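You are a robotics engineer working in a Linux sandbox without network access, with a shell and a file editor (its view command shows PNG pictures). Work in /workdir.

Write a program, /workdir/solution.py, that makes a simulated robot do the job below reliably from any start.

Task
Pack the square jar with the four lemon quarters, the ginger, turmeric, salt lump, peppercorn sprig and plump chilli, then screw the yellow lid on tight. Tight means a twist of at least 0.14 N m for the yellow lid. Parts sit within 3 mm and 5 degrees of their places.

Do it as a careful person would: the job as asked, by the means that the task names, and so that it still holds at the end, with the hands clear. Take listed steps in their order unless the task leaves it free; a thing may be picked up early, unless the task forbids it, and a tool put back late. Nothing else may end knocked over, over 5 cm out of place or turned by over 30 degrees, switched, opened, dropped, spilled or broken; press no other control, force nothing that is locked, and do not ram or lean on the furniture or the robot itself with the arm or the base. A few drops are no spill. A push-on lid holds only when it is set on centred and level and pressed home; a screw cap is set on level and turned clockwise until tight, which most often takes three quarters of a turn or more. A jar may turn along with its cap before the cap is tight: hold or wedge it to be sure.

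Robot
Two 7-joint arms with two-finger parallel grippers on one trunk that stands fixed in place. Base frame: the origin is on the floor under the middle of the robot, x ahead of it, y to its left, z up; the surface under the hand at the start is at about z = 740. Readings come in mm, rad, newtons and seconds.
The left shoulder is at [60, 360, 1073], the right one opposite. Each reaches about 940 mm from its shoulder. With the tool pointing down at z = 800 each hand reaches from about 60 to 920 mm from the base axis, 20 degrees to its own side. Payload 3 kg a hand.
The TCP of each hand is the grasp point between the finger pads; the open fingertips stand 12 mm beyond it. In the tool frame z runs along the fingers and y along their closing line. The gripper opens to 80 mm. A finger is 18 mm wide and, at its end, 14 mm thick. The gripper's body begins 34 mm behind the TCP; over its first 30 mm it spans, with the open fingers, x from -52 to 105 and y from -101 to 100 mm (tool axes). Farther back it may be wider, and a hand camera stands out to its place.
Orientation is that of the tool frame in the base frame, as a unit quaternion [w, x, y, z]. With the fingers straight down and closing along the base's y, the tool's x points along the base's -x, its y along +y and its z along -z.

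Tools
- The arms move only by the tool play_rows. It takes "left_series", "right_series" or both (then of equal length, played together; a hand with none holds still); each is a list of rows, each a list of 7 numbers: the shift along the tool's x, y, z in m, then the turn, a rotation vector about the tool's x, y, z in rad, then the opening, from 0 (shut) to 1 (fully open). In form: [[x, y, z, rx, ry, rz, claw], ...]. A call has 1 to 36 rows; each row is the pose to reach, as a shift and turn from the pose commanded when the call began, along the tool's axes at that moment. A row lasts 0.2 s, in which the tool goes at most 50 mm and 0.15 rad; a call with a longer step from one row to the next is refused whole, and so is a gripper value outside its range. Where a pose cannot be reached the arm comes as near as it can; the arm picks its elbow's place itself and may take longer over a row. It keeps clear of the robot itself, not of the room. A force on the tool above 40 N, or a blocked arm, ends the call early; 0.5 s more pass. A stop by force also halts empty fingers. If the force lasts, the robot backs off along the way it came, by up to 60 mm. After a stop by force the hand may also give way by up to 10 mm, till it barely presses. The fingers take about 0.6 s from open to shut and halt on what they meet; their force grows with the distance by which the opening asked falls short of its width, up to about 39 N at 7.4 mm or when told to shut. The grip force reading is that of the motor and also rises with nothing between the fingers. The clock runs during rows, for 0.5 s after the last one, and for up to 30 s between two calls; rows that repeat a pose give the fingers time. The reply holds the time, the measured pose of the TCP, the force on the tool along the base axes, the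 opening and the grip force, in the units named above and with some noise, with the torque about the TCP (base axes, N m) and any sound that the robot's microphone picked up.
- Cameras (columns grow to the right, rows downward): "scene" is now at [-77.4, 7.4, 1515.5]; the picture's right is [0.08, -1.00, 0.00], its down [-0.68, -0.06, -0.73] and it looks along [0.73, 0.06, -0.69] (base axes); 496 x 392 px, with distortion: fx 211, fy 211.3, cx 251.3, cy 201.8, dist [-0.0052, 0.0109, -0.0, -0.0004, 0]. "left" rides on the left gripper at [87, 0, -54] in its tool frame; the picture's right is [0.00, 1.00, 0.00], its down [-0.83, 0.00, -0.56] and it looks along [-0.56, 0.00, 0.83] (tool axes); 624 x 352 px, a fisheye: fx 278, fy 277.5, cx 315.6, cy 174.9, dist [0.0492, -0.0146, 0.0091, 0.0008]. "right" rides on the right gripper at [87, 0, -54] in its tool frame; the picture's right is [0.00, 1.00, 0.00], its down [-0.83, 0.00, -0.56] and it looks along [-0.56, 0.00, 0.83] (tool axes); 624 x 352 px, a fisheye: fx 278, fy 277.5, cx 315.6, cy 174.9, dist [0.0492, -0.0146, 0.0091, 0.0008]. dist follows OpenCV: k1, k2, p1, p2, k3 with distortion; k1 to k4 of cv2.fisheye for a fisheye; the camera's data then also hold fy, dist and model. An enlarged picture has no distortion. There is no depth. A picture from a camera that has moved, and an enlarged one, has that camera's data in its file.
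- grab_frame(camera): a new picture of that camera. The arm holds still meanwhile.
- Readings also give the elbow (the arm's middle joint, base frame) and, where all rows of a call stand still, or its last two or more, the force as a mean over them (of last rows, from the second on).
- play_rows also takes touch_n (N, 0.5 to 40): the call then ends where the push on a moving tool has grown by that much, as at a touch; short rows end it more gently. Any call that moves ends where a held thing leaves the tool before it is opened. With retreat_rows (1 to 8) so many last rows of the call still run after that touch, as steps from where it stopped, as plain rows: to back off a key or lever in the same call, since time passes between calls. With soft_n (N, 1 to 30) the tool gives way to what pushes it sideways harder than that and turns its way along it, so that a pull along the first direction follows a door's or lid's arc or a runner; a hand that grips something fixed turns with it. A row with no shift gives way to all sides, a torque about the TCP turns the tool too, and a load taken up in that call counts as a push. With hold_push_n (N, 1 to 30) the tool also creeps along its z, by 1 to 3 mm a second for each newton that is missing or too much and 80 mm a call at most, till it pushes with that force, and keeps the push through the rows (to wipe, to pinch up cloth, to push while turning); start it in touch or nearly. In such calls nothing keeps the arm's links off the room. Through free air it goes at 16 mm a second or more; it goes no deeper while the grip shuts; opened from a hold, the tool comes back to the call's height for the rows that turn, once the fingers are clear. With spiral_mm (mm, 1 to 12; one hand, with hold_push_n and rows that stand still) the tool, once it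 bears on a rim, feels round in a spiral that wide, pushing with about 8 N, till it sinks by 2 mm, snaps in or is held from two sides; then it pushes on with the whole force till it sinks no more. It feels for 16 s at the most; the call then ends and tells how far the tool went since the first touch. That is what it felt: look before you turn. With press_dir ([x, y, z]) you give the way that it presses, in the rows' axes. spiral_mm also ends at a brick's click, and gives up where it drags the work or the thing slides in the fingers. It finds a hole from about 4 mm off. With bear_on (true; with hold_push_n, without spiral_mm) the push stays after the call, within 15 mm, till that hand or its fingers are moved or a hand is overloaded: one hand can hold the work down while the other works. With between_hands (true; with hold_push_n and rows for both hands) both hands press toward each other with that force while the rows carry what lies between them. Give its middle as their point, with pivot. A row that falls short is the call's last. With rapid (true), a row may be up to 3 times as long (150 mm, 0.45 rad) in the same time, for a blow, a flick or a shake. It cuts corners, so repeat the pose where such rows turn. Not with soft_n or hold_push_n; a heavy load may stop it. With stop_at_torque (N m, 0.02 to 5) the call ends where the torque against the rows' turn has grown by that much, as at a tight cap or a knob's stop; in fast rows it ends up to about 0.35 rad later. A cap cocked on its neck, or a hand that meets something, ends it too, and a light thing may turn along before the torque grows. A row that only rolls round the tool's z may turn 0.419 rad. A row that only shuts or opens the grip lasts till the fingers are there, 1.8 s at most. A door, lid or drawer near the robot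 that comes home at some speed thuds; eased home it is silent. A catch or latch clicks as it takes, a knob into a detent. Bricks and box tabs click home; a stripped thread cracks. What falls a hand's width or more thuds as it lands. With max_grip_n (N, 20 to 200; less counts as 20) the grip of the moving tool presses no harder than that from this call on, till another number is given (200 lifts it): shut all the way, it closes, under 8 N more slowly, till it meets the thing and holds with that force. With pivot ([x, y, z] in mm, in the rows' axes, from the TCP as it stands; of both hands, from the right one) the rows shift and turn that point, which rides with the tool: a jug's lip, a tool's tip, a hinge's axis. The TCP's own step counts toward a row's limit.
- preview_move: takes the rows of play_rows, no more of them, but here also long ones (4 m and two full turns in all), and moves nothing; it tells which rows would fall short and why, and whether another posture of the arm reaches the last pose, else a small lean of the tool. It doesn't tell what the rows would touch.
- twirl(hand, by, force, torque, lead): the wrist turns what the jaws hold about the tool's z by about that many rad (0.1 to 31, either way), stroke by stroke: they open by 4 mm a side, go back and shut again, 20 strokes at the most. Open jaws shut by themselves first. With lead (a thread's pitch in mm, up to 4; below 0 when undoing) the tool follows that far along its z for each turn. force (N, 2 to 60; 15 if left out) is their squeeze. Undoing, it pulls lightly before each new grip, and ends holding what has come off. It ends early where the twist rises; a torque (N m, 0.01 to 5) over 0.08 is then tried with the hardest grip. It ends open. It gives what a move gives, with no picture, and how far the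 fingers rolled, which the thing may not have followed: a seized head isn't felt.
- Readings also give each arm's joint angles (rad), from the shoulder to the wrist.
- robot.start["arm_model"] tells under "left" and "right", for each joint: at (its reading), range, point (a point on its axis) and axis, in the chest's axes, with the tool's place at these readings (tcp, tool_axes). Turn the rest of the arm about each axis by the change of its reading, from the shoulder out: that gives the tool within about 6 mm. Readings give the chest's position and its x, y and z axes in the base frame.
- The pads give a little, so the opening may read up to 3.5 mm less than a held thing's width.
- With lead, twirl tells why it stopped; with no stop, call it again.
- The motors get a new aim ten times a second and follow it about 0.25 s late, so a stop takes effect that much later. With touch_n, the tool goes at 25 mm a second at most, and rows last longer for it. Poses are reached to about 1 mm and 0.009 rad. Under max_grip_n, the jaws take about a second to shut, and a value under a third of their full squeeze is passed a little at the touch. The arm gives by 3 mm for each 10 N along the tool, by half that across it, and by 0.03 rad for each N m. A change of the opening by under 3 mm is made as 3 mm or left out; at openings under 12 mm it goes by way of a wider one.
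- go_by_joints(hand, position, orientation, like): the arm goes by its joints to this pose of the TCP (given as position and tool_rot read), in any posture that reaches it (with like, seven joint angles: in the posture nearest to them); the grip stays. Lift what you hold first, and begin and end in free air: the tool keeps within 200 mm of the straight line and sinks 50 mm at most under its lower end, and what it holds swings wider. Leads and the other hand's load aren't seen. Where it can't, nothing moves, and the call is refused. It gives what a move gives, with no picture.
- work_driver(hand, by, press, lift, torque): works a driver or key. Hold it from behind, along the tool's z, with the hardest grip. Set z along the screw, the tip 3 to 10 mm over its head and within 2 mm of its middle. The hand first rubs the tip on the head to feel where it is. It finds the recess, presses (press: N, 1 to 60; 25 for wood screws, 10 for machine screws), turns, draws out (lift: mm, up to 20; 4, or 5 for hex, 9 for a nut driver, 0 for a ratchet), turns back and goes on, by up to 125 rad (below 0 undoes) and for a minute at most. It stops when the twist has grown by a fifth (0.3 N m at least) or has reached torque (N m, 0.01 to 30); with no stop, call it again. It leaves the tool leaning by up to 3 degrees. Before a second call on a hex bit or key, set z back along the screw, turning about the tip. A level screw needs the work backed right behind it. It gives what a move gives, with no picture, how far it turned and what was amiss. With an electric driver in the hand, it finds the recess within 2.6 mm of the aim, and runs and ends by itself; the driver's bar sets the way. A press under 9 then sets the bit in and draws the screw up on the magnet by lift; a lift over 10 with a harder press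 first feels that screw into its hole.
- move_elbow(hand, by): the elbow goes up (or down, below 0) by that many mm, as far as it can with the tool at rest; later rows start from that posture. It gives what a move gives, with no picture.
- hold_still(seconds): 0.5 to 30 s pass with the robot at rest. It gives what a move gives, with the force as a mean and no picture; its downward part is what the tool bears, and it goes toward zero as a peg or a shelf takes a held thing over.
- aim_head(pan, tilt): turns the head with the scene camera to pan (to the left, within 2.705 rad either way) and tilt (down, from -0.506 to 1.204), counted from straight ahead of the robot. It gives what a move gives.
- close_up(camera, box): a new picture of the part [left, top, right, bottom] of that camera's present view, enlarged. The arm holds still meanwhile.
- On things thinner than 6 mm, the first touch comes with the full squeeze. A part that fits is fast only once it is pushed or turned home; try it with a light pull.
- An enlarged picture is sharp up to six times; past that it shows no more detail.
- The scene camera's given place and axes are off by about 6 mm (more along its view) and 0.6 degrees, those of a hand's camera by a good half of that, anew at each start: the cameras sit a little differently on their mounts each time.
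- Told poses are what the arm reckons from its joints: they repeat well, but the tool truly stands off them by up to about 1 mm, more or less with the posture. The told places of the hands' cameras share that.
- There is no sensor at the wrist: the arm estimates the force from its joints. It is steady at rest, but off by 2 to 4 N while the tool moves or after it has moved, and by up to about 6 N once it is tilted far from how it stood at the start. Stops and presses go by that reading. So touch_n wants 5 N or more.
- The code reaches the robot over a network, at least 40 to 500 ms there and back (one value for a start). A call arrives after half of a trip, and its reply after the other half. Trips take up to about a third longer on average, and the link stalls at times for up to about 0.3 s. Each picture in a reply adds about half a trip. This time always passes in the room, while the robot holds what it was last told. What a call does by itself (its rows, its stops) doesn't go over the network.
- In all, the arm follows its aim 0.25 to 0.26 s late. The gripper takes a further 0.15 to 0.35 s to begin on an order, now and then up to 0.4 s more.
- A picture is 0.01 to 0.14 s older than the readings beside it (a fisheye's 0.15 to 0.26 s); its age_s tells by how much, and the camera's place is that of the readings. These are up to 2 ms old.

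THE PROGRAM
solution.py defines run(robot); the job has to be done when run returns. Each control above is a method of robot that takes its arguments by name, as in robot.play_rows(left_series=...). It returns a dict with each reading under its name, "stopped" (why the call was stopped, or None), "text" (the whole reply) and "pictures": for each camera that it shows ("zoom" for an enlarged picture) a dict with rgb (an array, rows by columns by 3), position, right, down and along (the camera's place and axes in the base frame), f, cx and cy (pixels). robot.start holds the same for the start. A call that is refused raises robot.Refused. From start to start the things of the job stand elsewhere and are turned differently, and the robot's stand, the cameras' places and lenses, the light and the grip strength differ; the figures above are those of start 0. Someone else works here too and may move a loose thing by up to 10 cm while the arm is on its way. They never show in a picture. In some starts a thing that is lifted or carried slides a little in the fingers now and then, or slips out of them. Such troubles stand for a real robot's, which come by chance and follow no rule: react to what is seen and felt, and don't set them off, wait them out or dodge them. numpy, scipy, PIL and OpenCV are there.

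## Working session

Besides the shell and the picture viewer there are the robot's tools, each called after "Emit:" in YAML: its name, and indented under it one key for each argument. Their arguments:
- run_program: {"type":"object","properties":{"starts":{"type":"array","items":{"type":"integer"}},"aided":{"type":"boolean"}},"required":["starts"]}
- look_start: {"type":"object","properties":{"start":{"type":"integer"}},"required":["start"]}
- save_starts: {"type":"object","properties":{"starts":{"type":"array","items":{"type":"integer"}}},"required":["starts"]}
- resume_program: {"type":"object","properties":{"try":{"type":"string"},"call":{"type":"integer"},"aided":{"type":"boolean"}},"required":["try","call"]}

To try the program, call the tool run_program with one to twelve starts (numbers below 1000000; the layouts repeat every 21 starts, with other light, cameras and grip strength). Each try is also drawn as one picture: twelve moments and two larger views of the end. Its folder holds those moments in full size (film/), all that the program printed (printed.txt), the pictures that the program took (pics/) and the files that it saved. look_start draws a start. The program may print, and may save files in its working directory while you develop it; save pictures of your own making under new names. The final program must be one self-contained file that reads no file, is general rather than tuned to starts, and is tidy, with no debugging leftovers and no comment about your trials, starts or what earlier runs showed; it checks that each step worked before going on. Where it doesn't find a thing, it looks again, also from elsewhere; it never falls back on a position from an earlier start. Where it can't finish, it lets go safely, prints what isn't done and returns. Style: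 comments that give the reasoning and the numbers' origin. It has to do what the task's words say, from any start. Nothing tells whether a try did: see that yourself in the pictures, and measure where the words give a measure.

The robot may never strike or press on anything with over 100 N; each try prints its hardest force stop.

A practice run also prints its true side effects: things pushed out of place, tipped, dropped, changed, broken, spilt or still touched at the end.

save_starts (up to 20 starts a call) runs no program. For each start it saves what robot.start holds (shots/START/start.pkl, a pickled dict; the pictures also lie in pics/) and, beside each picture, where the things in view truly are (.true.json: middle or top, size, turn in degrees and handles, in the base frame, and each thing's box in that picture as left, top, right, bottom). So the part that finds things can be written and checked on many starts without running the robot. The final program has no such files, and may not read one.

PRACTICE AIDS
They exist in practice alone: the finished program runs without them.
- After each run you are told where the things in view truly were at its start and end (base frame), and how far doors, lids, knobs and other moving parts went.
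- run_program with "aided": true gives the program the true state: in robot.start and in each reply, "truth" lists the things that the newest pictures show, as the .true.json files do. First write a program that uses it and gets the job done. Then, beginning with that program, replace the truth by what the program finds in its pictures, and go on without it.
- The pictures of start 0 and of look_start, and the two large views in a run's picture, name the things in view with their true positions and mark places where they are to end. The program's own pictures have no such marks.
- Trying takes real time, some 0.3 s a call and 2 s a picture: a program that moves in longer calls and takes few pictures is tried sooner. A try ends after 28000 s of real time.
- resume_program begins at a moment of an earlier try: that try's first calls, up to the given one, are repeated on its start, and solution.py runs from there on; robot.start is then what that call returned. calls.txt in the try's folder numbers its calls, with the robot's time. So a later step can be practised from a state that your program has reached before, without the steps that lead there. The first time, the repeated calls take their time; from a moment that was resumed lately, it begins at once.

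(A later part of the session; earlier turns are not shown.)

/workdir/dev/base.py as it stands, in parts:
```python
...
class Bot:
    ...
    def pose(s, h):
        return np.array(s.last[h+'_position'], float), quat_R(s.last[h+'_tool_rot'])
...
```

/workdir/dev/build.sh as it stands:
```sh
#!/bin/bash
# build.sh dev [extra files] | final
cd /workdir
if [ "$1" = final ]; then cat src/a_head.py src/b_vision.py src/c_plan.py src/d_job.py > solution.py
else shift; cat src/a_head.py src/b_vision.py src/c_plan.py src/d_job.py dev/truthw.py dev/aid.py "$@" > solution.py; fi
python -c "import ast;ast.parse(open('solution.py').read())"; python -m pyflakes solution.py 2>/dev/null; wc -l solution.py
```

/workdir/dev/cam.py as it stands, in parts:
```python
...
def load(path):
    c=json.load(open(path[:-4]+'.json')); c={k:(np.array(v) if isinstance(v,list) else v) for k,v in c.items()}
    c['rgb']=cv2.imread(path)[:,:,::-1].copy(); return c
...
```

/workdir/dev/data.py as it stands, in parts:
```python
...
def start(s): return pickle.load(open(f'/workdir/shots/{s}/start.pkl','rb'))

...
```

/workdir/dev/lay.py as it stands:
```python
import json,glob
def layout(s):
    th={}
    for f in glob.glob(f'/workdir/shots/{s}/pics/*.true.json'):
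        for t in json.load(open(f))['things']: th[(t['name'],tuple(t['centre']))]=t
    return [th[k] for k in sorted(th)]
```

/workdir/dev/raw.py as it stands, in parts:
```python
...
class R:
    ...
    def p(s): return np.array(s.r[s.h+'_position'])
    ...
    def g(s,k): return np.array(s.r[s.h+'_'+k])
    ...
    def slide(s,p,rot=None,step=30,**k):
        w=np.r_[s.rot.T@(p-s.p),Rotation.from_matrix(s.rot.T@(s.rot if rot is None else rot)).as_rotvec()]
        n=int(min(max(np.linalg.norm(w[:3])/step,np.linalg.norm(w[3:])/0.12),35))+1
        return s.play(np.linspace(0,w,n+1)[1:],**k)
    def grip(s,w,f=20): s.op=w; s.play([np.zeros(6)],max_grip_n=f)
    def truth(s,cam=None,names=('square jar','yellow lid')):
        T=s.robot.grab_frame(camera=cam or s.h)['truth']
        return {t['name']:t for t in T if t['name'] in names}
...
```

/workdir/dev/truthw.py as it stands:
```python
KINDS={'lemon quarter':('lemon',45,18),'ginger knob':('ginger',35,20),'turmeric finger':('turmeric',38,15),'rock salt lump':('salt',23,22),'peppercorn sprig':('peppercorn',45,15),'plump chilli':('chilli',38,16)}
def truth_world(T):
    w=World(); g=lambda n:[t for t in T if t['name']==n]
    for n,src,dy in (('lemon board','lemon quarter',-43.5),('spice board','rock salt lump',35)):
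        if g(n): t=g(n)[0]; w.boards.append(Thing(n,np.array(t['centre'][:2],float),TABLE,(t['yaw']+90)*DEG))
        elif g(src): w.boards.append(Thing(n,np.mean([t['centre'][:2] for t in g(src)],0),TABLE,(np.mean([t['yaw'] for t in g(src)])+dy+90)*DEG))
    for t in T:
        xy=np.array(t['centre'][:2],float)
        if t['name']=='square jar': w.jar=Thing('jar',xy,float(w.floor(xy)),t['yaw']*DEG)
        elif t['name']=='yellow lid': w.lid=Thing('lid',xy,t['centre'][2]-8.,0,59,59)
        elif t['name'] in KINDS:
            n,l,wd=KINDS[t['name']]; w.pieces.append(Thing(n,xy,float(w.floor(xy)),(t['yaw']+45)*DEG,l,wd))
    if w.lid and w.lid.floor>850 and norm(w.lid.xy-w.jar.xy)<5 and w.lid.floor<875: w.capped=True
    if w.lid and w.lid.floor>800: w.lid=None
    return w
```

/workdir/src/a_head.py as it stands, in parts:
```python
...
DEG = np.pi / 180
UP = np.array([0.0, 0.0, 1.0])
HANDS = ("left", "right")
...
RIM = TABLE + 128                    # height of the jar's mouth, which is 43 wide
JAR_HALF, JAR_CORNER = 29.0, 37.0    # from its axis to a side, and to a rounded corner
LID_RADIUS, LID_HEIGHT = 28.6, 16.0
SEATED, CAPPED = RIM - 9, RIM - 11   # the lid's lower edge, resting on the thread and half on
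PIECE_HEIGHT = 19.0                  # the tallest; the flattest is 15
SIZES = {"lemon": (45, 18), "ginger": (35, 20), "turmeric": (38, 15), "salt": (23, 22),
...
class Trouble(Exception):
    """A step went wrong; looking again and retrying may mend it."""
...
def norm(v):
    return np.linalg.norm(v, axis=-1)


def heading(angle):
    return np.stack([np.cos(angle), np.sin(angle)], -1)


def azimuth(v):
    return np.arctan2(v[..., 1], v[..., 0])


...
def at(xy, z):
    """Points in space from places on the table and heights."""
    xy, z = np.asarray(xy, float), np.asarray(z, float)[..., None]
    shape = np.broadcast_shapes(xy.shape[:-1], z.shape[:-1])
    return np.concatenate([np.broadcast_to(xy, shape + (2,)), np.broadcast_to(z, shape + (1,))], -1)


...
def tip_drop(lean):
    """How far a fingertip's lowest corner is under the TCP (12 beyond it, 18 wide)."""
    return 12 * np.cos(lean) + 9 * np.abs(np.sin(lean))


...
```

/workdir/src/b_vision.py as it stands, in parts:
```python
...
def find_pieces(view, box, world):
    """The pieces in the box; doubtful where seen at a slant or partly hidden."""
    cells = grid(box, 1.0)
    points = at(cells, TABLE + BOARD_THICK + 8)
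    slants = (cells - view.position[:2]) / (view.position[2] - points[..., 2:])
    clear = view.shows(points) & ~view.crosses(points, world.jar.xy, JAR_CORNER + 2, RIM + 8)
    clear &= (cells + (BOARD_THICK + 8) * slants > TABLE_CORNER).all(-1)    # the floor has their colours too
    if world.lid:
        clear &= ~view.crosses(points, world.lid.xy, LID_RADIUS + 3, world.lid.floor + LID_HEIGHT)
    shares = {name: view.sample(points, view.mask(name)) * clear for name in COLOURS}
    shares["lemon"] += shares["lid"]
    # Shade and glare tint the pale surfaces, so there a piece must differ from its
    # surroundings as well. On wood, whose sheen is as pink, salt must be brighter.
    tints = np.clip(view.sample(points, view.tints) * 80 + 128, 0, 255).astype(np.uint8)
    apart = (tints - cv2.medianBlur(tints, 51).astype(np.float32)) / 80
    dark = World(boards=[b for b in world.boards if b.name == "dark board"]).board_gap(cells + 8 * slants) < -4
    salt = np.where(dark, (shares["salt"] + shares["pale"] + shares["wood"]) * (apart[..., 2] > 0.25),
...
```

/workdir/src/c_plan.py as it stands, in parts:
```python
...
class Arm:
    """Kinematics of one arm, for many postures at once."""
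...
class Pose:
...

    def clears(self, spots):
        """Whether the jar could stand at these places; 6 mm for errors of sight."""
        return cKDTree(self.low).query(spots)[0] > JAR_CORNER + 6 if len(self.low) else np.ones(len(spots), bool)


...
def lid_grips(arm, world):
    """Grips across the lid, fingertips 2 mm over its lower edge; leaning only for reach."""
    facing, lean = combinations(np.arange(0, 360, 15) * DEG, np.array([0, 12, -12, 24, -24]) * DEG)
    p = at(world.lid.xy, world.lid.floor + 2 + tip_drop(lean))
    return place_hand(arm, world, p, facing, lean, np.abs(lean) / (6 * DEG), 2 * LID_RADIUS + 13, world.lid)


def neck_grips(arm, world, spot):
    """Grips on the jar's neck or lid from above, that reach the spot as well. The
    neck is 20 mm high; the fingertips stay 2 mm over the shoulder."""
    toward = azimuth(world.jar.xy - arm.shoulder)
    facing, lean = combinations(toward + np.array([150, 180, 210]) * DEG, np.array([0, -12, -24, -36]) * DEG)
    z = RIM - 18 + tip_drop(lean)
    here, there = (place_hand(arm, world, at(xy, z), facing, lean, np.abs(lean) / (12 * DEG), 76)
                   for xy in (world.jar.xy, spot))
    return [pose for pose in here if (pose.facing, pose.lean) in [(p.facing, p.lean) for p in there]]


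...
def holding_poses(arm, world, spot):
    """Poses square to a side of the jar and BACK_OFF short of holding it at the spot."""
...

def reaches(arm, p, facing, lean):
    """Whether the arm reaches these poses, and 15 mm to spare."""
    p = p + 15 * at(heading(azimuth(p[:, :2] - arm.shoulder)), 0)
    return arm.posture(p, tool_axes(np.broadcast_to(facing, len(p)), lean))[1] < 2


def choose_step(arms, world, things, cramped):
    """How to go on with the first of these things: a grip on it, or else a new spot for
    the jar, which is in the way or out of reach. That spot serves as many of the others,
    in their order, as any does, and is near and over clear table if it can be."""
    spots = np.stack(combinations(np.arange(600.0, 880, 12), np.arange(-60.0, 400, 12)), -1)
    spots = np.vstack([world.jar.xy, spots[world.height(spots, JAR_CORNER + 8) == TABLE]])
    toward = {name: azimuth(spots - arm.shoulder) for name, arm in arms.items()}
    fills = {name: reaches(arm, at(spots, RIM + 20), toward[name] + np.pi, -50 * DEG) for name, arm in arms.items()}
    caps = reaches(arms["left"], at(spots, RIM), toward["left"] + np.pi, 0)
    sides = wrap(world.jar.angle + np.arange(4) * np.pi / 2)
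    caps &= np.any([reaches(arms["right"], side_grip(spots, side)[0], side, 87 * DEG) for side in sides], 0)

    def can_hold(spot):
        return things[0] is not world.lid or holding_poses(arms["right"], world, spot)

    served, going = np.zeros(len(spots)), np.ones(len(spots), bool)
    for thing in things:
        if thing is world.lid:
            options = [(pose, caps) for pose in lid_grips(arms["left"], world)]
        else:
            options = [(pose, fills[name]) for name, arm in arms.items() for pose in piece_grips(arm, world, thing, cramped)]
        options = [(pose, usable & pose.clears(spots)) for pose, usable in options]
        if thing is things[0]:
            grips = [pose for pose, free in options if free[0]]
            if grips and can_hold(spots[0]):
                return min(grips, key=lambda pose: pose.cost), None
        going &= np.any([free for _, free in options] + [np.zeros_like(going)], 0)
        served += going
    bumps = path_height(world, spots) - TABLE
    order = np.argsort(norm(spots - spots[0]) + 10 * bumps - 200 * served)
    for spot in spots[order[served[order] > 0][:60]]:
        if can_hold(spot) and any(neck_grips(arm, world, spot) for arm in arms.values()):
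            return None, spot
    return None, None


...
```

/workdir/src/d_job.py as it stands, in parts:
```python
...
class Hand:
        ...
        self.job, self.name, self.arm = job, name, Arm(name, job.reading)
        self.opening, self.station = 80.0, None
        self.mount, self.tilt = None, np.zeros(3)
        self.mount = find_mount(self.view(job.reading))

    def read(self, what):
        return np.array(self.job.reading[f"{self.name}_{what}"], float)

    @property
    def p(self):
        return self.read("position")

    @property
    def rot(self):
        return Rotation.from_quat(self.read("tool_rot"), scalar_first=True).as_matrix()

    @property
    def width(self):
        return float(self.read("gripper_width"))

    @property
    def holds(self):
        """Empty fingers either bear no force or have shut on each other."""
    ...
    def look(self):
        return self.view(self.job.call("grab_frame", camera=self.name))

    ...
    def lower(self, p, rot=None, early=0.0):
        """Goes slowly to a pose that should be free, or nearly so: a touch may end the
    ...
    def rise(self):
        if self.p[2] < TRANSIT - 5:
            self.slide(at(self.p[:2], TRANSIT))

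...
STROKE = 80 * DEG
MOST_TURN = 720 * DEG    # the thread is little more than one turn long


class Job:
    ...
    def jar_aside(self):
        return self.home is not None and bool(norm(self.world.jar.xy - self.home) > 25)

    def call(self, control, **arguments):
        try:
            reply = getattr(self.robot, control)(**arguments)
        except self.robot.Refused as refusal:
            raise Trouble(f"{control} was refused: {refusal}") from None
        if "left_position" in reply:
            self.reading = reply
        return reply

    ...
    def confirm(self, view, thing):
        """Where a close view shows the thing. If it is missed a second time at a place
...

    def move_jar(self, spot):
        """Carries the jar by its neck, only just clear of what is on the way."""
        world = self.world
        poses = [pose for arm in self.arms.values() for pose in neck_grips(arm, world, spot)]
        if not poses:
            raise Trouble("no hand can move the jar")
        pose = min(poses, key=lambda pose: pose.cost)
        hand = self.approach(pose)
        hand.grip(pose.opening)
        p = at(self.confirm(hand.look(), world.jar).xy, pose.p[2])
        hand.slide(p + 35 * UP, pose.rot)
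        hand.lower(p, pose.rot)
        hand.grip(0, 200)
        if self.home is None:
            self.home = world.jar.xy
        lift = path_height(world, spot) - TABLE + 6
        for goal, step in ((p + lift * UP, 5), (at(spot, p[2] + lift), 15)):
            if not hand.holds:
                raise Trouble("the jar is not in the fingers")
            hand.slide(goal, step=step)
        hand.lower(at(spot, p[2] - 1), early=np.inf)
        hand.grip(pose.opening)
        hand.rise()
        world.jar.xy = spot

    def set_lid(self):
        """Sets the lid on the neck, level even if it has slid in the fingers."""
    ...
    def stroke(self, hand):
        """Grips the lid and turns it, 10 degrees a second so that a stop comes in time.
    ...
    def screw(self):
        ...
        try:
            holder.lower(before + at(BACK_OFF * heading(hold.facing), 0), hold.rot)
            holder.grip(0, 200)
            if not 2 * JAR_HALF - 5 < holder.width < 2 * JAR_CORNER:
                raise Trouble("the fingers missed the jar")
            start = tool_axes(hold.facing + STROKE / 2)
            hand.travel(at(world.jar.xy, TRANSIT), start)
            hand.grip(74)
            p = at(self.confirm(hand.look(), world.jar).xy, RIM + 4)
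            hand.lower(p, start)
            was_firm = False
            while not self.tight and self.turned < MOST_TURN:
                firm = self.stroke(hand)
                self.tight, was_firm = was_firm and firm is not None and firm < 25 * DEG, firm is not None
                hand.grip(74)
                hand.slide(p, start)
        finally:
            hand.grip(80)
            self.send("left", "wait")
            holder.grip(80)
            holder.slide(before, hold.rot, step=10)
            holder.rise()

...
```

```bash
cd /workdir && grep -v "^   turned" runs/033_start1090/out.txt | cut -c1-200 | sed -n 28,75p; for d in runs/0[12]*_start* runs/033*; do [ -f $d/out.txt ] && { echo -n "$d "; grep -E "#[0-9]+ (move_jar|screw|fetch)" $d/out.txt | sed -E 's/^\[[0-9]+\] #[0-9]+ //; s/fetch (...).*/\1/; s/move_jar/MJ/; s/ +/ /g' | tr '\n' ' ' | sed 's/lem /l/g'; echo; }; done | grep MJ | cut -c1-250
```

```text
[293] #28 fetch turmeric [711.3 -85.2] right facing -354 lean 30 cost 2.4
       confirm tur 2.6 doubt 0.33 
       fetch width 14.8 force 7.1
       confirm jar 1.7/0 doubt 0.39 
       survey #32  jar 0.8/0 | lid 0.7 | sal 2.5 | chi 2.4 | pep 0.3 boards ['0.13', '0.02'] jar 0.54
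[342] #32 fetch salt [777.  -45.5] right facing -27 lean 10 cost 2.7
       confirm sal 0.5 doubt 0.55 
       fetch width 24.5 force 21.1
       confirm jar 1.8/0 doubt 0.40 
       survey #36  jar 0.9/0 | lid 1.3 | chi 1.8 | pep 0.5 boards ['0.14', '0.02'] jar 0.55
[391] #36 move_jar [801.2 110.1] [816. 120.]
       confirm jar 0.7/0 doubt 0.34 
   [422] moved square jar [801.0, 111.0, 804.0] -> [816.0, 120.0, 804.0] yaw -90.0 -90.0 tilt 0
       survey #39  jar 0.2/0 | lid 1.2 | chi 2.8 | pep 0.7 boards ['0.11', '0.02'] jar 0.58
[426] #39 fetch peppercorn [837.6  -6.5] right facing -335 lean 40 cost 4.9
       confirm pep 0.8 doubt 0.51 
       fetch width 13.9 force 5.5
       confirm jar 0.9/0 doubt 0.38 
       survey #43  jar 0.6/0 | lid 1.1 | chi 2.5 boards ['0.11', '0.02'] jar 0.57
[484] #43 fetch chilli [ 827.5 -103.3] right facing -10 lean 30 cost 2.4
       confirm chi 1.1 doubt 0.30 
       fetch width 14.4 force 7.2
       confirm jar 2.2/0 doubt 0.41 
       survey #49  jar 0.8/0 | lid 0.7 boards ['0.17', '0.03'] jar 0.52
[556] #49 move_jar [816.4 119.3] [780.  96.]
       confirm jar 0.5/0 doubt 0.34 
   [591] moved square jar [816.0, 120.0, 804.0] -> [780.0, 96.0, 804.0] yaw -90.0 -89.0 tilt 0
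       survey #54  jar 1.1/-1 | lid 0.9 boards ['0.19', '0.01'] jar 0.58
[613] #54 move_jar [780.9  95.4] [780.  96.]
       confirm jar 0.6/-1 doubt 0.34 
       survey #59  jar 0.3/0 | lid 0.7 boards ['0.20', '0.02'] jar 0.62
[669] #59 move_jar [780.3  96. ] [780.  96.]
       confirm jar 1.0/0 doubt 0.35 
       survey #64  jar 1.0/0 | lid 0.7 boards ['0.20', '0.02'] jar 0.61
[725] #64 fetch lid [696.6 116.8] left facing 165 lean -12 cost 2.0
       confirm lid 0.7 doubt 0.06 
       fetch width 58.0 force 20.9
held lid [ 0.4  0.  -1.4] -1.4
       confirm jar 0.7/0 doubt 0.30 
   [767] play_rows ['play', 'slide', 'seat'] stopped in row 21 (left hand): touch; the commanded pose now lies on t []
       seat [-0.1 -0.1  0.1]
   [773] moved yellow lid [780.0, 95.0, 955.0] -> [780.0, 97.0, 867.0] yaw -97.0 -97.0 tilt 0
       survey #69 capped jar 2.3/0 boards ['0.19', '0.03'] jar 0.00
[777] #69 screw
       confirm lid 0.8 doubt 0.18 
       confirm lid 0.7 doubt 0.21 
   [926] play_rows ['play', 'stroke', 'screw'] stopped in row 3 (left hand): the torque grew by the amount asked; the []
   [934] play_rows ['play', 'stroke', 'screw'] stopped in row 3 (left hand): the torque grew by the amount asked; the []
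runs/017_start12 llllgin tur sal pep sal chi MJ [804.3 134.9] [792. 132.] lid screw 
runs/017_start13 llllgin tur sal MJ [741.2 91.7] [756. 96.] pep chi lid screw 
runs/017_start15 llllgin tur sal MJ [807.1 102.4] [780. 120.] pep chi lid screw MJ [784.5 119.3] [807.1 102.4] 
runs/017_start17 llllgin tur sal MJ [774.7 88.6] [780. 108.] pep chi lid screw 
runs/017_start19 llllgin tur sal MJ [800.9 110.1] [816. 120.] pep chi sal MJ [815.6 119.1] [804. 120.] lid screw 
runs/017_start22 llllgin tur sal MJ [808.8 74.2] [804. 96.] sal pep chi lid screw 
runs/017_start6 llllgin tur sal pep chi MJ [794.7 125.4] [780. 120.] lid screw 
runs/026_start32 llllgin tur sal pep chi MJ [829. 100.3] [804. 96.] 
runs/026_start33 llllgin tur sal pep chi MJ [803.4 134.5] [804. 132.] 
runs/026_start34 llllgin tur sal MJ [740.8 92. ] [744. 108.] pep chi 
runs/026_start35 llllgin tur sal pep chi MJ [798.5 123.5] [792. 120.] 
runs/026_start36 lllllllgin tur sal MJ [805.4 103.4] [780. 120.] pep chi lll
runs/026_start38 llllgin tur sal MJ [775.3 90.1] [768. 108.] pep chi 
runs/026_start40 llllgin tur sal MJ [800. 109.1] [816. 120.] pep chi MJ [814.3 118.8] [804. 120.] 
runs/033_start1000 llllgin tur sal MJ [740.6 92.7] [744. 108.] pep chi lid screw 
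runs/033_start1010 lMJ [825.7 120.3] [804. 108.] lllgin tur sal pep chi lid screw 
runs/033_start1013 llllgin tur sal pep chi MJ [772.9 110.2] [768. 96.] lid screw 
runs/033_start1016 llllgin tur sal pep chi MJ [796.6 113.7] [792. 108.] MJ [796.5 114. ] [792. 108.] lid screw 
runs/033_start1020 llllgin tur sal pep chi MJ [803.7 135.1] [792. 132.] lid screw 
runs/033_start1089 llllgin tur sal pep chi MJ [791.8 131.9] [804. 120.] lid lid screw 
runs/033_start1090 llllgin tur sal MJ [801.2 110.1] [816. 120.] pep chi MJ [816.4 119.3] [780. 96.] MJ [780.9 95.4] [780. 96.] MJ [780.3 96. ] [780. 96.] lid screw MJ [778.6 95.8] [801.2 110.1] 
runs/033_start15 llllgin tur sal MJ [806.4 101.9] [792. 120.] pep chi lid screw 
runs/033_start31 llllgin tur sal pep chi MJ [768. 114.5] [732. 108.] lid screw MJ [729.6 106. ] [768. 114.5] 
```

```bash
cd /workdir && awk '$2>=480 && $2<=516' runs/033_start31/calls.txt; cat > /tmp/x.py <<'EOF'
def run(robot):
    r=R(robot); r.op=76
    out=open('out.txt','w',buffering=1)
    rot0=r.rot.copy(); print(r.p,rot0,file=out)
    rng=np.random.default_rng(1)
    def lid():
        t=r.truth()['square jar']; return np.array(t['centre'],float),t['yaw'],t['tilt']
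    c,_,_=lid()
    for tip in np.arange(858,847.9,-0.5):
        res=[]
        for k in range(6):
            rot=rot0@Rotation.from_rotvec([0,0,rng.uniform(-25,25)*DEG]).as_matrix()
            r.slide(np.r_[c[:2],tip+12],rot)
            r.grip(0,200); w=r.g('gripper_width'); p=r.p
            r.grip(76,200)
            c,y2,t2=lid()
            off=((c-p)@r.rot)[1]
            res.append('%.1f:%.0f%s'%(p[2]-12,off,'t%d'%t2 if t2 else ''))
            if abs(off)>7.5:
                side=np.sign(off)*r.rot[:,1]
                r.slide(r.p+3*side); c1,_,_=lid()
                if (c1-c)@side>1.5: res.append('STUCK')
                c=c1
        print(tip,w,res,file=out)
EOF
cat dev/raw.py /tmp/x.py > solution.py
```

```text
203 482.9 s go_by_joints
204 483.2 s grab_frame
205 494.5 s go_by_joints
206 498.3 s go_by_joints
207 499.8 s play_rows
208 500.2 s grab_frame
209 501.8 s play_rows
210 504.1 s play_rows
211 506.0 s play_rows
212 507.1 s play_rows
213 508.4 s play_rows
214 509.5 s play_rows
215 511.4 s play_rows
216 513.0 s play_rows
217 515.0 s go_by_joints
```

Emit:
resume_program:
  try: "033_start31"
  call: 210
  aided: true

```text
start 31: the program ran to its end; ended at 1143 s after 505 calls; force stops 0; side effects: none; picture: runs/037_start31/film.png
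truly, at the start (base frame, mm): square jar middle [769.0, 114.0, 804.0], turned -79.0 degrees; lemon quarter middle [768.0, 328.0, 759.0], turned -62.0 degrees; lemon quarter middle [750.0, 250.0, 759.0], turned -37.0 degrees; lemon quarter middle [863.0, 312.0, 759.0], turned -45.0 degrees; lemon quarter middle [847.0, 238.0, 759.0], turned -70.0 degrees; ginger knob middle [654.0, 1.0, 759.0], turned -47.0 degrees; turmeric finger middle [664.0, -83.0, 758.0], turned -32.0 degrees; rock salt lump middle [721.0, -38.0, 759.0], turned -122.0 degrees; peppercorn sprig middle [778.0, 11.0, 757.0], turned -37.0 degrees; plump chilli middle [784.0, -86.0, 757.0], turned -40.0 degrees; yellow lid middle [646.0, 114.0, 748.0], turned -84.0 degrees; spice board middle [722.0, -37.0, 745.0], turned -87.0 degrees
truly, at the end (base frame, mm): square jar middle [773.0, 106.0, 804.0], turned -79.0 degrees; yellow lid middle [646.0, 114.0, 748.0], turned -84.0 degrees; spice board middle [722.0, -37.0, 745.0], turned -87.0 degrees; lemon board middle [809.0, 288.0, 745.0], turned -97.0 degrees
```

```bash
cd /workdir; cat $(ls -d runs/* | tail -1)/out.txt
```

```text
[767.7 114.2 861.9] [[-1.  -0.2  0. ]
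 [-0.2  1.  -0. ]
 [ 0.  -0.  -1. ]]
858.0 50.5 ['858.1:0', '858.4:0', '858.1:1', '857.1:1', '858.1:1', '857.8:0']
857.5 50.7 ['858.1:1', '856.7:0', '858.2:1', '857.4:0', '857.6:1', '857.1:1']
857.0 50.5 ['857.1:1', '857.0:0', '856.7:0', '856.9:0', '856.6:0', '857.8:0']
856.5 50.7 ['856.6:2', '856.1:1', '856.4:1', '856.6:1', '856.5:0', '856.3:1']
856.0 50.7 ['856.2:0', '856.2:1', '855.7:0', '855.8:0', '855.8:1', '856.6:1']
855.5 50.7 ['855.3:0', '855.2:0', '855.8:-0', '855.8:1', '855.6:1', '855.1:1']
855.0 50.5 ['855.4:1', '854.4:1', '855.0:0', '855.3:1', '854.9:1', '854.9:0']
854.5 50.1 ['854.6:1', '854.6:1', '854.0:1', '854.7:0', '855.3:0', '853.8:1']
854.0 50.4 ['853.9:2', '854.4:-0', '854.2:1', '854.1:1', '853.9:1', '853.8:0']
853.5 50.9 ['853.3:0', '853.0:1', '853.8:1', '854.0:0', '853.3:1', '853.5:-0']
853.0 49.9 ['852.9:1', '853.2:0', '852.9:1', '853.0:0', '853.4:1', '852.7:0']
852.5 50.9 ['852.4:1', '852.5:-0', '852.8:0', '852.0:0', '853.1:1', '852.2:1']
852.0 50.9 ['852.3:0', '851.5:1', '852.1:0', '851.8:0', '852.6:0', '852.1:1']
851.5 50.2 ['851.0:-0', '852.0:1', '851.4:0', '851.3:1', '851.5:1', '851.8:0']
851.0 50.2 ['850.9:0', '850.8:1', '851.0:1', '850.9:0', '851.0:0', '851.2:0']
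850.5 50.7 ['850.4:1', '850.6:0', '850.6:1', '851.3:1', '850.0:0', '850.8:1']
850.0 51.1 ['850.1:-0', '850.1:0', '850.2:0', '850.5:-0', '850.6:-0', '849.7:0']
849.5 50.5 ['849.9:0', '849.4:0', '850.0:0', '850.0:0', '849.3:0', '849.8:-0']
849.0 50.7 ['850.3:0', '850.2:1', '849.4:1', '849.4:-0', '849.6:0', '849.6:0']
848.5 51.8 ['849.1:0', '850.0:-1', '848.4:0', '848.7:1', '849.6:1', '848.4:-0']
848.0 51.1 ['848.6:-0', '849.6:-0', '849.5:1', '849.0:0', '848.4:0', '848.8:0']
```

```bash
cd /workdir && cat dev/t4.py | head -60; cat dev/data.py | head -60
```

```text
import pickle,time,sys
from multiprocessing import Pool
sys.path.insert(0,'/workdir/dev')
from lay import layout
exec(open('/workdir/src/a_head.py').read()+open('/workdir/src/c_plan.py').read()+open('/workdir/dev/truthw.py').read())
np.set_printoptions(precision=0,suppress=True,linewidth=160)
def do(k):
    rng=np.random.default_rng(k); s=k%21
    d=pickle.load(open(f'/workdir/shots/{s}/start.pkl','rb')); A={h:Arm(h,d) for h in HANDS}
    w=truth_world(layout(s))
    order=sorted(w.pieces,key=lambda p:(list(WANTED).index(p.name),p.xy[0]))
    i=rng.integers(13); th=(order+[w.lid,w.lid,w.jar,w.jar])[i]
    if i<11: w.pieces=order[i:]
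    elif rng.random()<.5: w.pieces=order[rng.integers(10):]
    for _ in range(500):
        xy=th.xy+rng.uniform(50,100)*heading(rng.uniform(0,7)); r=40 if th is w.jar else th.length/2
        if xy[0]<545+r or xy[1]<-195+r: continue
        if any(norm(xy-o.xy)<r+(40 if o is w.jar else o.length/2)+3 for o in w.pieces+[w.lid,w.jar] if o is not th): continue
        g=w.board_gap(xy)
        if abs(g)<r*0.8 or (th is w.jar and g<0): continue
        break
    else: return None
    th.xy=xy; th.floor=float(w.floor(xy)); th.angle+=rng.uniform(-.5,.5)*TURN
    out=[]; bad=False
    for _ in range(14 if th is w.jar else 3):
        things=sorted(w.pieces,key=lambda p:(p is not th,list(WANTED).index(p.name),p.xy[0]))+([w.lid] if w.lid else [])
        if not things: break
        pose,spot=choose_step(A,w,things,False); t=things[0]
        if not pose and spot is None: pose,spot=choose_step(A,w,things,True); out.append('cramped')
        if pose or spot is None:
            if not pose: bad=True; out.append('FAIL '+t.name)
            if t is w.lid:
                w.lid=None
                if not holding_poses(A['right'],w,w.jar.xy): bad=True; out.append('NOHOLD %s'%w.jar.xy)
            else: w.pieces=[p for p in w.pieces if p is not t]
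            if t is th: break
        else: out.append('JAR%s'%spot); w.jar.xy=spot
    return th.name,bad,'%d %s %s ang %.0f gap %.0f '%(k,th.name,xy,wrap(th.angle,np.pi)/DEG,g)+' '.join(out)
TURN=float(sys.argv[3])
with Pool(2) as p: R=[r for r in p.map(do,(range(int(sys.argv[1]),int(sys.argv[2])) if len(sys.argv)<5 else list(map(int,sys.argv[4:]))),1) if r]
print(Counter((r[0],r[1]) for r in R)); print('\n'.join(r[2] for r in R if r[1]))
import pickle,glob,cv2,numpy as np
def runs(pat='0*'):
    return sorted(d[:-8] for d in glob.glob(f'/workdir/runs/{pat}/log.pkl') if d.split('/')[-2]>='014')
def log(d):
    L=pickle.load(open(d+'/log.pkl','rb'))
    for e in L: e['pic']['rgb']=cv2.imdecode(e['pic']['rgb'],1)
    return L
def save(path,ims,cols,W=None):
    if W: ims=[cv2.resize(i,(W,int(i.shape[0]*W/i.shape[1])),interpolation=cv2.INTER_AREA if W<i.shape[1] else cv2.INTER_CUBIC) for i in ims]
    H=max(i.shape[0] for i in ims); W=max(i.shape[1] for i in ims); R=-(-len(ims)//cols)
    o=np.zeros((R*H,cols*W,3),np.uint8)
    for k,i in enumerate(ims): o[k//cols*H:k//cols*H+i.shape[0],k%cols*W:k%cols*W+i.shape[1]]=np.clip(i,0,255)
    cv2.imwrite(path,o[:,:,::-1])
exec(open('/workdir/src/a_head.py').read()+open('/workdir/src/b_vision.py').read()+open('/workdir/dev/truthw.py').read(),globals())
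np.set_printoptions(precision=2,suppress=True,linewidth=170)
def mkview(pic,r,h,cal=(None,(0,0,0)),loaded=False):
    return View(pic,np.array(r[h+'_position']),Rotation.from_quat(r[h+'_tool_rot'],scalar_first=True).as_matrix(),r[h+'_gripper_width'],loaded,*cal)
def view(e,cal=(None,(0,0,0))): return mkview(e['pic'],e['reading'],e['cam'],cal,bool(e['load']) and e['reading'][e['cam']+'_gripper_force']>5)
def start(s): return pickle.load(open(f'/workdir/shots/{s}/start.pkl','rb'))

def mounts(d,L=None):
    import os
    if os.path.exists(d+'/cal.pkl'): return pickle.load(open(d+'/cal.pkl','rb'))
    L=L or log(d); S=start(int(d.split('start')[1])); out={}
    for h in HANDS:
        m=find_mount(mkview(S['pictures'][h],S,h))
        vs=[view(e,(m,(0,0,0))) for e in L[:8] if e['cam']==h and e['kind']!='zoom']
        lids=[find_lid(v,AREA,TABLE) for v in vs]
        t=find_tilt(vs,[at(l.xy,748) for l in lids]) if all(lids) else np.zeros(3)
        print(d,h,m,t/DEG,[l and l.xy for l in lids])
        out[h]=(m,t)
    pickle.dump(out,open(d+'/cal.pkl','wb')); return out
def tr(e,name):
    t=[t for t in e['truth'] if t['name']==name]; return t[0] if t else None
def ortho(v,xy,z,half,res,img=None):
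    g=np.arange(-half,half+res/2,res); G=np.stack(np.meshgrid(g,g,indexing='ij'),-1)
    return v.sample(at(xy+G,z),v.picture['rgb'].astype(np.float32) if img is None else img)
RING=heading(np.arange(0,360,7.5)*DEG)
```

```bash
cd /workdir && export OMP_NUM_THREADS=1 OPENBLAS_NUM_THREADS=1 && cat > /tmp/t.py <<'EOF'
import pickle,sys,time
exec(open('/workdir/src/a_head.py').read()+open('/workdir/src/c_plan.py').read()+open('/workdir/dev/truthw.py').read())
d=pickle.load(open('/workdir/shots/1090/start.pkl','rb')); A={h:Arm(h,d) for h in HANDS}
L=pickle.load(open('/workdir/runs/033_start1090/log.pkl','rb'))
w=truth_world([t for v in L[53]['all'].values() for t in v]); w.pieces=[]
print(w)
G=lid_grips(A['left'],w)
for y in range(84,121,6):
    row=''
    for x in range(768,820,4):
        s=np.array([x,y],float)
        row+=' %d%d'%(any(p.clears(s[None])[0] for p in G),bool(holding_poses(A['right'],w,s)))
    print(y,row)
EOF
python /tmp/t.py
```

```text
World(jar=Thing(name='jar', xy=array([780.,  96.]), floor=740.0, angle=-1.5533430342749532, length=0.0, width=0.0, doubt=0.0), lid=Thing(name='lid', xy=array([696., 117.]), floor=740.0, angle=0, length=59, width=59, doubt=0.0), capped=False, pieces=[], boards=[Thing(name='lemon board', xy=array([763., 255.]), floor=740.0, angle=0.0, length=0.0, width=0.0, doubt=0.0), Thing(name='spice board', xy=array([776., -46.]), floor=740.0, angle=-0.10471975511965978, length=0.0, width=0.0, doubt=0.0)])
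84  11 11 11 11 10 10 10 10 10 10 10 10 10
90  11 11 11 10 10 10 10 10 10 10 10 10 10
96  11 11 11 10 10 10 10 10 10 10 10 10 10
102  01 11 10 10 10 10 10 10 10 10 10 10 10
108  01 11 10 10 10 10 10 10 10 10 10 10 10
114  01 10 10 10 10 10 10 10 10 10 10 10 10
120  00 10 10 10 10 10 10 10 10 10 10 10 10
```

```bash
cd /workdir && export OMP_NUM_THREADS=1 OPENBLAS_NUM_THREADS=1 && python - <<'EOF'
def sub(p,pairs):
    s=open(p).read()
    for a,b in pairs:
        assert s.count(a)==1,(p,a,s.count(a))
        s=s.replace(a,b)
    open(p,'w').write(s)
sub('src/a_head.py',[
("PIECE_HEIGHT = 19.0 ","PITCH = 3.6                          # of the thread, which is a little over one turn long\nPIECE_HEIGHT = 19.0 "),
])
sub('src/c_plan.py',[
('''    def clears(self, spots):
        """Whether the jar could stand at these places; 6 mm for errors of sight."""
        return cKDTree(self.low).query(spots)[0] > JAR_CORNER + 6 if len(self.low) else np.ones(len(spots), bool)
''','''    def clears(self, spots, slack):
        """Whether the jar could stand at these places; 5 mm for errors of sight."""
        return cKDTree(self.low).query(spots)[0] > JAR_CORNER + 5 + slack
'''),
('''    """Grips across the lid, fingertips 2 mm over its lower edge; leaning only for reach."""
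''','''    """Grips across the lid, leaning only for reach. The lid clings to an opening pad if
    its top edge is 9, 15 or 21 mm from the fingertips, so the TCP (12) is always put
    level with that edge."""
'''),
("world.lid.floor + 2 + tip_drop(lean))","world.lid.floor + LID_HEIGHT)"),
('''    """Grips on the jar's neck or lid from above, that reach the spot as well. The
    neck is 20 mm high; the fingertips stay 2 mm over the shoulder."""
''','''    """Grips on the jar's neck or tight lid from above, that reach the spot as well. The
    neck is 19 mm high; the fingertips stay 3 mm over the shoulder."""
'''),
("    z = RIM - 18 + tip_drop(lean)\n","    z = SEATED - PITCH + LID_HEIGHT if world.capped else RIM - 16 + tip_drop(lean)\n"),
('''def reaches(arm, p, facing, lean):
    """Whether the arm reaches these poses, and 15 mm to spare."""
    p = p + 15 * at(heading(azimuth(p[:, :2] - arm.shoulder)), 0)
''','''def reaches(arm, p, facing, lean, slack):
    """Whether the arm reaches these poses, with 12 mm and the slack to spare."""
    p = p + at((12 + slack[:, None]) * heading(azimuth(p[:, :2] - arm.shoulder)), 0)
'''),
('''    toward = {name: azimuth(spots - arm.shoulder)''','''    slack = 4.0 * (np.arange(len(spots)) > 0)      # the jar may end up that far off a new spot
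    toward = {name: azimuth(spots - arm.shoulder)'''),
("np.pi, -50 * DEG) for name","np.pi, -50 * DEG, slack) for name"),
('''toward["left"] + np.pi, 0)''','''toward["left"] + np.pi, 0, slack)'''),
("side, 87 * DEG) for side in sides","side, 87 * DEG, slack) for side in sides"),
("pose.clears(spots))","pose.clears(spots, slack))"),
('''        if can_hold(spot) and any(neck_grips(arm, world, spot) for arm in arms.values()):
''','''        if (all(map(can_hold, spot + slack[-1] * heading(np.arange(4) * np.pi / 2)))
                and any(neck_grips(arm, world, spot) for arm in arms.values())):
'''),
])
sub('src/d_job.py',[
('''MOST_TURN = 720 * DEG    # the thread is little more than one turn long
''','''MOST_TURN = 720 * DEG    # a lid that is still loose by then has not taken the thread
'''),
('''        return self.home is not None and bool(norm(self.world.jar.xy - self.home) > 25)
''','''        """Up to 50 mm counts as in its place; 10 of them are left for errors of sight."""
        return self.home is not None and bool(norm(self.world.jar.xy - self.home) > 40)
'''),
('''        for goal, step in ((p + lift * UP, 5), (at(spot, p[2] + lift), 15)):
            if not hand.holds:
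                raise Trouble("the jar is not in the fingers")
            hand.slide(goal, step=step)
        hand.lower(at(spot, p[2] - 1), early=np.inf)
        hand.grip(pose.opening)
        hand.rise()
''','''        try:
            for goal, step in ((p + lift * UP, 5), (at(spot, p[2] + lift), 15)):
                if not hand.holds:
                    raise Trouble("the jar is not in the fingers")
                hand.slide(goal, step=step)
        finally:
            hand.lower(at(hand.p[:2], p[2] - 1), early=np.inf)
        hand.grip(pose.opening)
        hand.rise()
'''),
('''            p = at(self.confirm(hand.look(), world.jar).xy, RIM + 4)
            hand.lower(p, start)
            was_firm = False
            while not self.tight and self.turned < MOST_TURN:
                firm = self.stroke(hand)
                self.tight, was_firm = was_firm and firm is not None and firm < 25 * DEG, firm is not None
                hand.grip(74)
                hand.slide(p, start)
''','''            xy = self.confirm(hand.look(), world.jar).xy
            was_firm = False
            while not self.tight and self.turned < MOST_TURN:
                hand.lower(at(xy, SEATED + LID_HEIGHT - PITCH * min(self.turned / (2 * np.pi), 1)), start)
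                firm = self.stroke(hand)
                self.tight, was_firm = was_firm and firm is not None and firm < 25 * DEG, firm is not None
                hand.grip(74)
'''),
])
EOF
python -c "
from scipy.spatial import cKDTree; import numpy as np
print(cKDTree(np.zeros((0,2))).query(np.ones((3,2))))"; time python dev/t4.py 0 160 0
```

```text
(array([inf, inf, inf]), array([0, 0, 0]))
Counter({('lemon', False): 41, ('jar', False): 30, ('lid', False): 25, ('salt', False): 16, ('turmeric', False): 14, ('chilli', False): 13, ('ginger', False): 10, ('peppercorn', False): 7, ('peppercorn', True): 4})
16 peppercorn [950.   2.] ang -7 gap 29 cramped FAIL peppercorn
19 peppercorn [932.  13.] ang -1 gap 39 cramped FAIL peppercorn
40 peppercorn [919.  19.] ang -1 gap 26 cramped FAIL peppercorn
129 peppercorn [896. -33.] ang 7 gap 37 cramped FAIL peppercorn
real	2m35.871s
user	5m6.645s
sys	0m0.167s
```

```bash
cd /workdir && python - <<'EOF'
def sub(p,pairs):
    s=open(p).read()
    for a,b in pairs:
        assert s.count(a)==1,(p,a,s.count(a))
        s=s.replace(a,b)
    open(p,'w').write(s)
sub('src/d_job.py',[
('''            was_firm = False
            while not self.tight and self.turned < MOST_TURN:
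                hand.lower(at(xy, SEATED + LID_HEIGHT - PITCH * min(self.turned / (2 * np.pi), 1)), start)
''','''            hand.lower(at(xy, self.lid_top), start)
            was_firm = False
            while not self.tight and self.turned < MOST_TURN:
'''),
('''firm is not None
                hand.grip(74)
''','''firm is not None
                hand.grip(74)
                hand.slide(at(xy, self.lid_top), start)
'''),
('''    def call(self, control, **arguments):
''','''    @property
    def lid_top(self):
        """Its height on the jar; it sinks as it is turned."""
        return SEATED + LID_HEIGHT - PITCH * min(self.turned / (2 * np.pi), 1)

    def call(self, control, **arguments):
'''),
])
EOF
cat > dev/sum.sh <<'EOF'
#!/bin/bash
# one-paragraph digest of each run of a batch
for d in /workdir/runs/$1_*; do echo "== $(basename $d): $(grep -E '#[0-9]+ (move_jar|screw|fetch|put_back)' $d/out.txt | sed -E 's/^\[[0-9]+\] #[0-9]+ //; s/fetch (...).*/\1/; s/move_jar/MJ/; s/ +/ /g' | tr '\n' ' ' | sed 's/lem /l/g') | $(grep '   turned' $d/out.txt | tail -1 | cut -c4-26) | $(grep 'held lid' $d/out.txt | cut -c10-| tr '\n' ' ') $(grep '  seat' $d/out.txt | tr -s ' '| tr '\n' ' ')"
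grep -E "Trouble|BELIEVED|!!!|Not done|heard|moved (square|lemon|ginger|turm|rock|plump|spice)|lemon at" $d/out.txt | cut -c1-170 | uniq | head -${2:-14}; done
EOF
chmod +x dev/sum.sh; dev/build.sh final; cp solution.py /tmp/final_v1.py; dev/build.sh dev
```

```text
1233 solution.py
1326 solution.py
```

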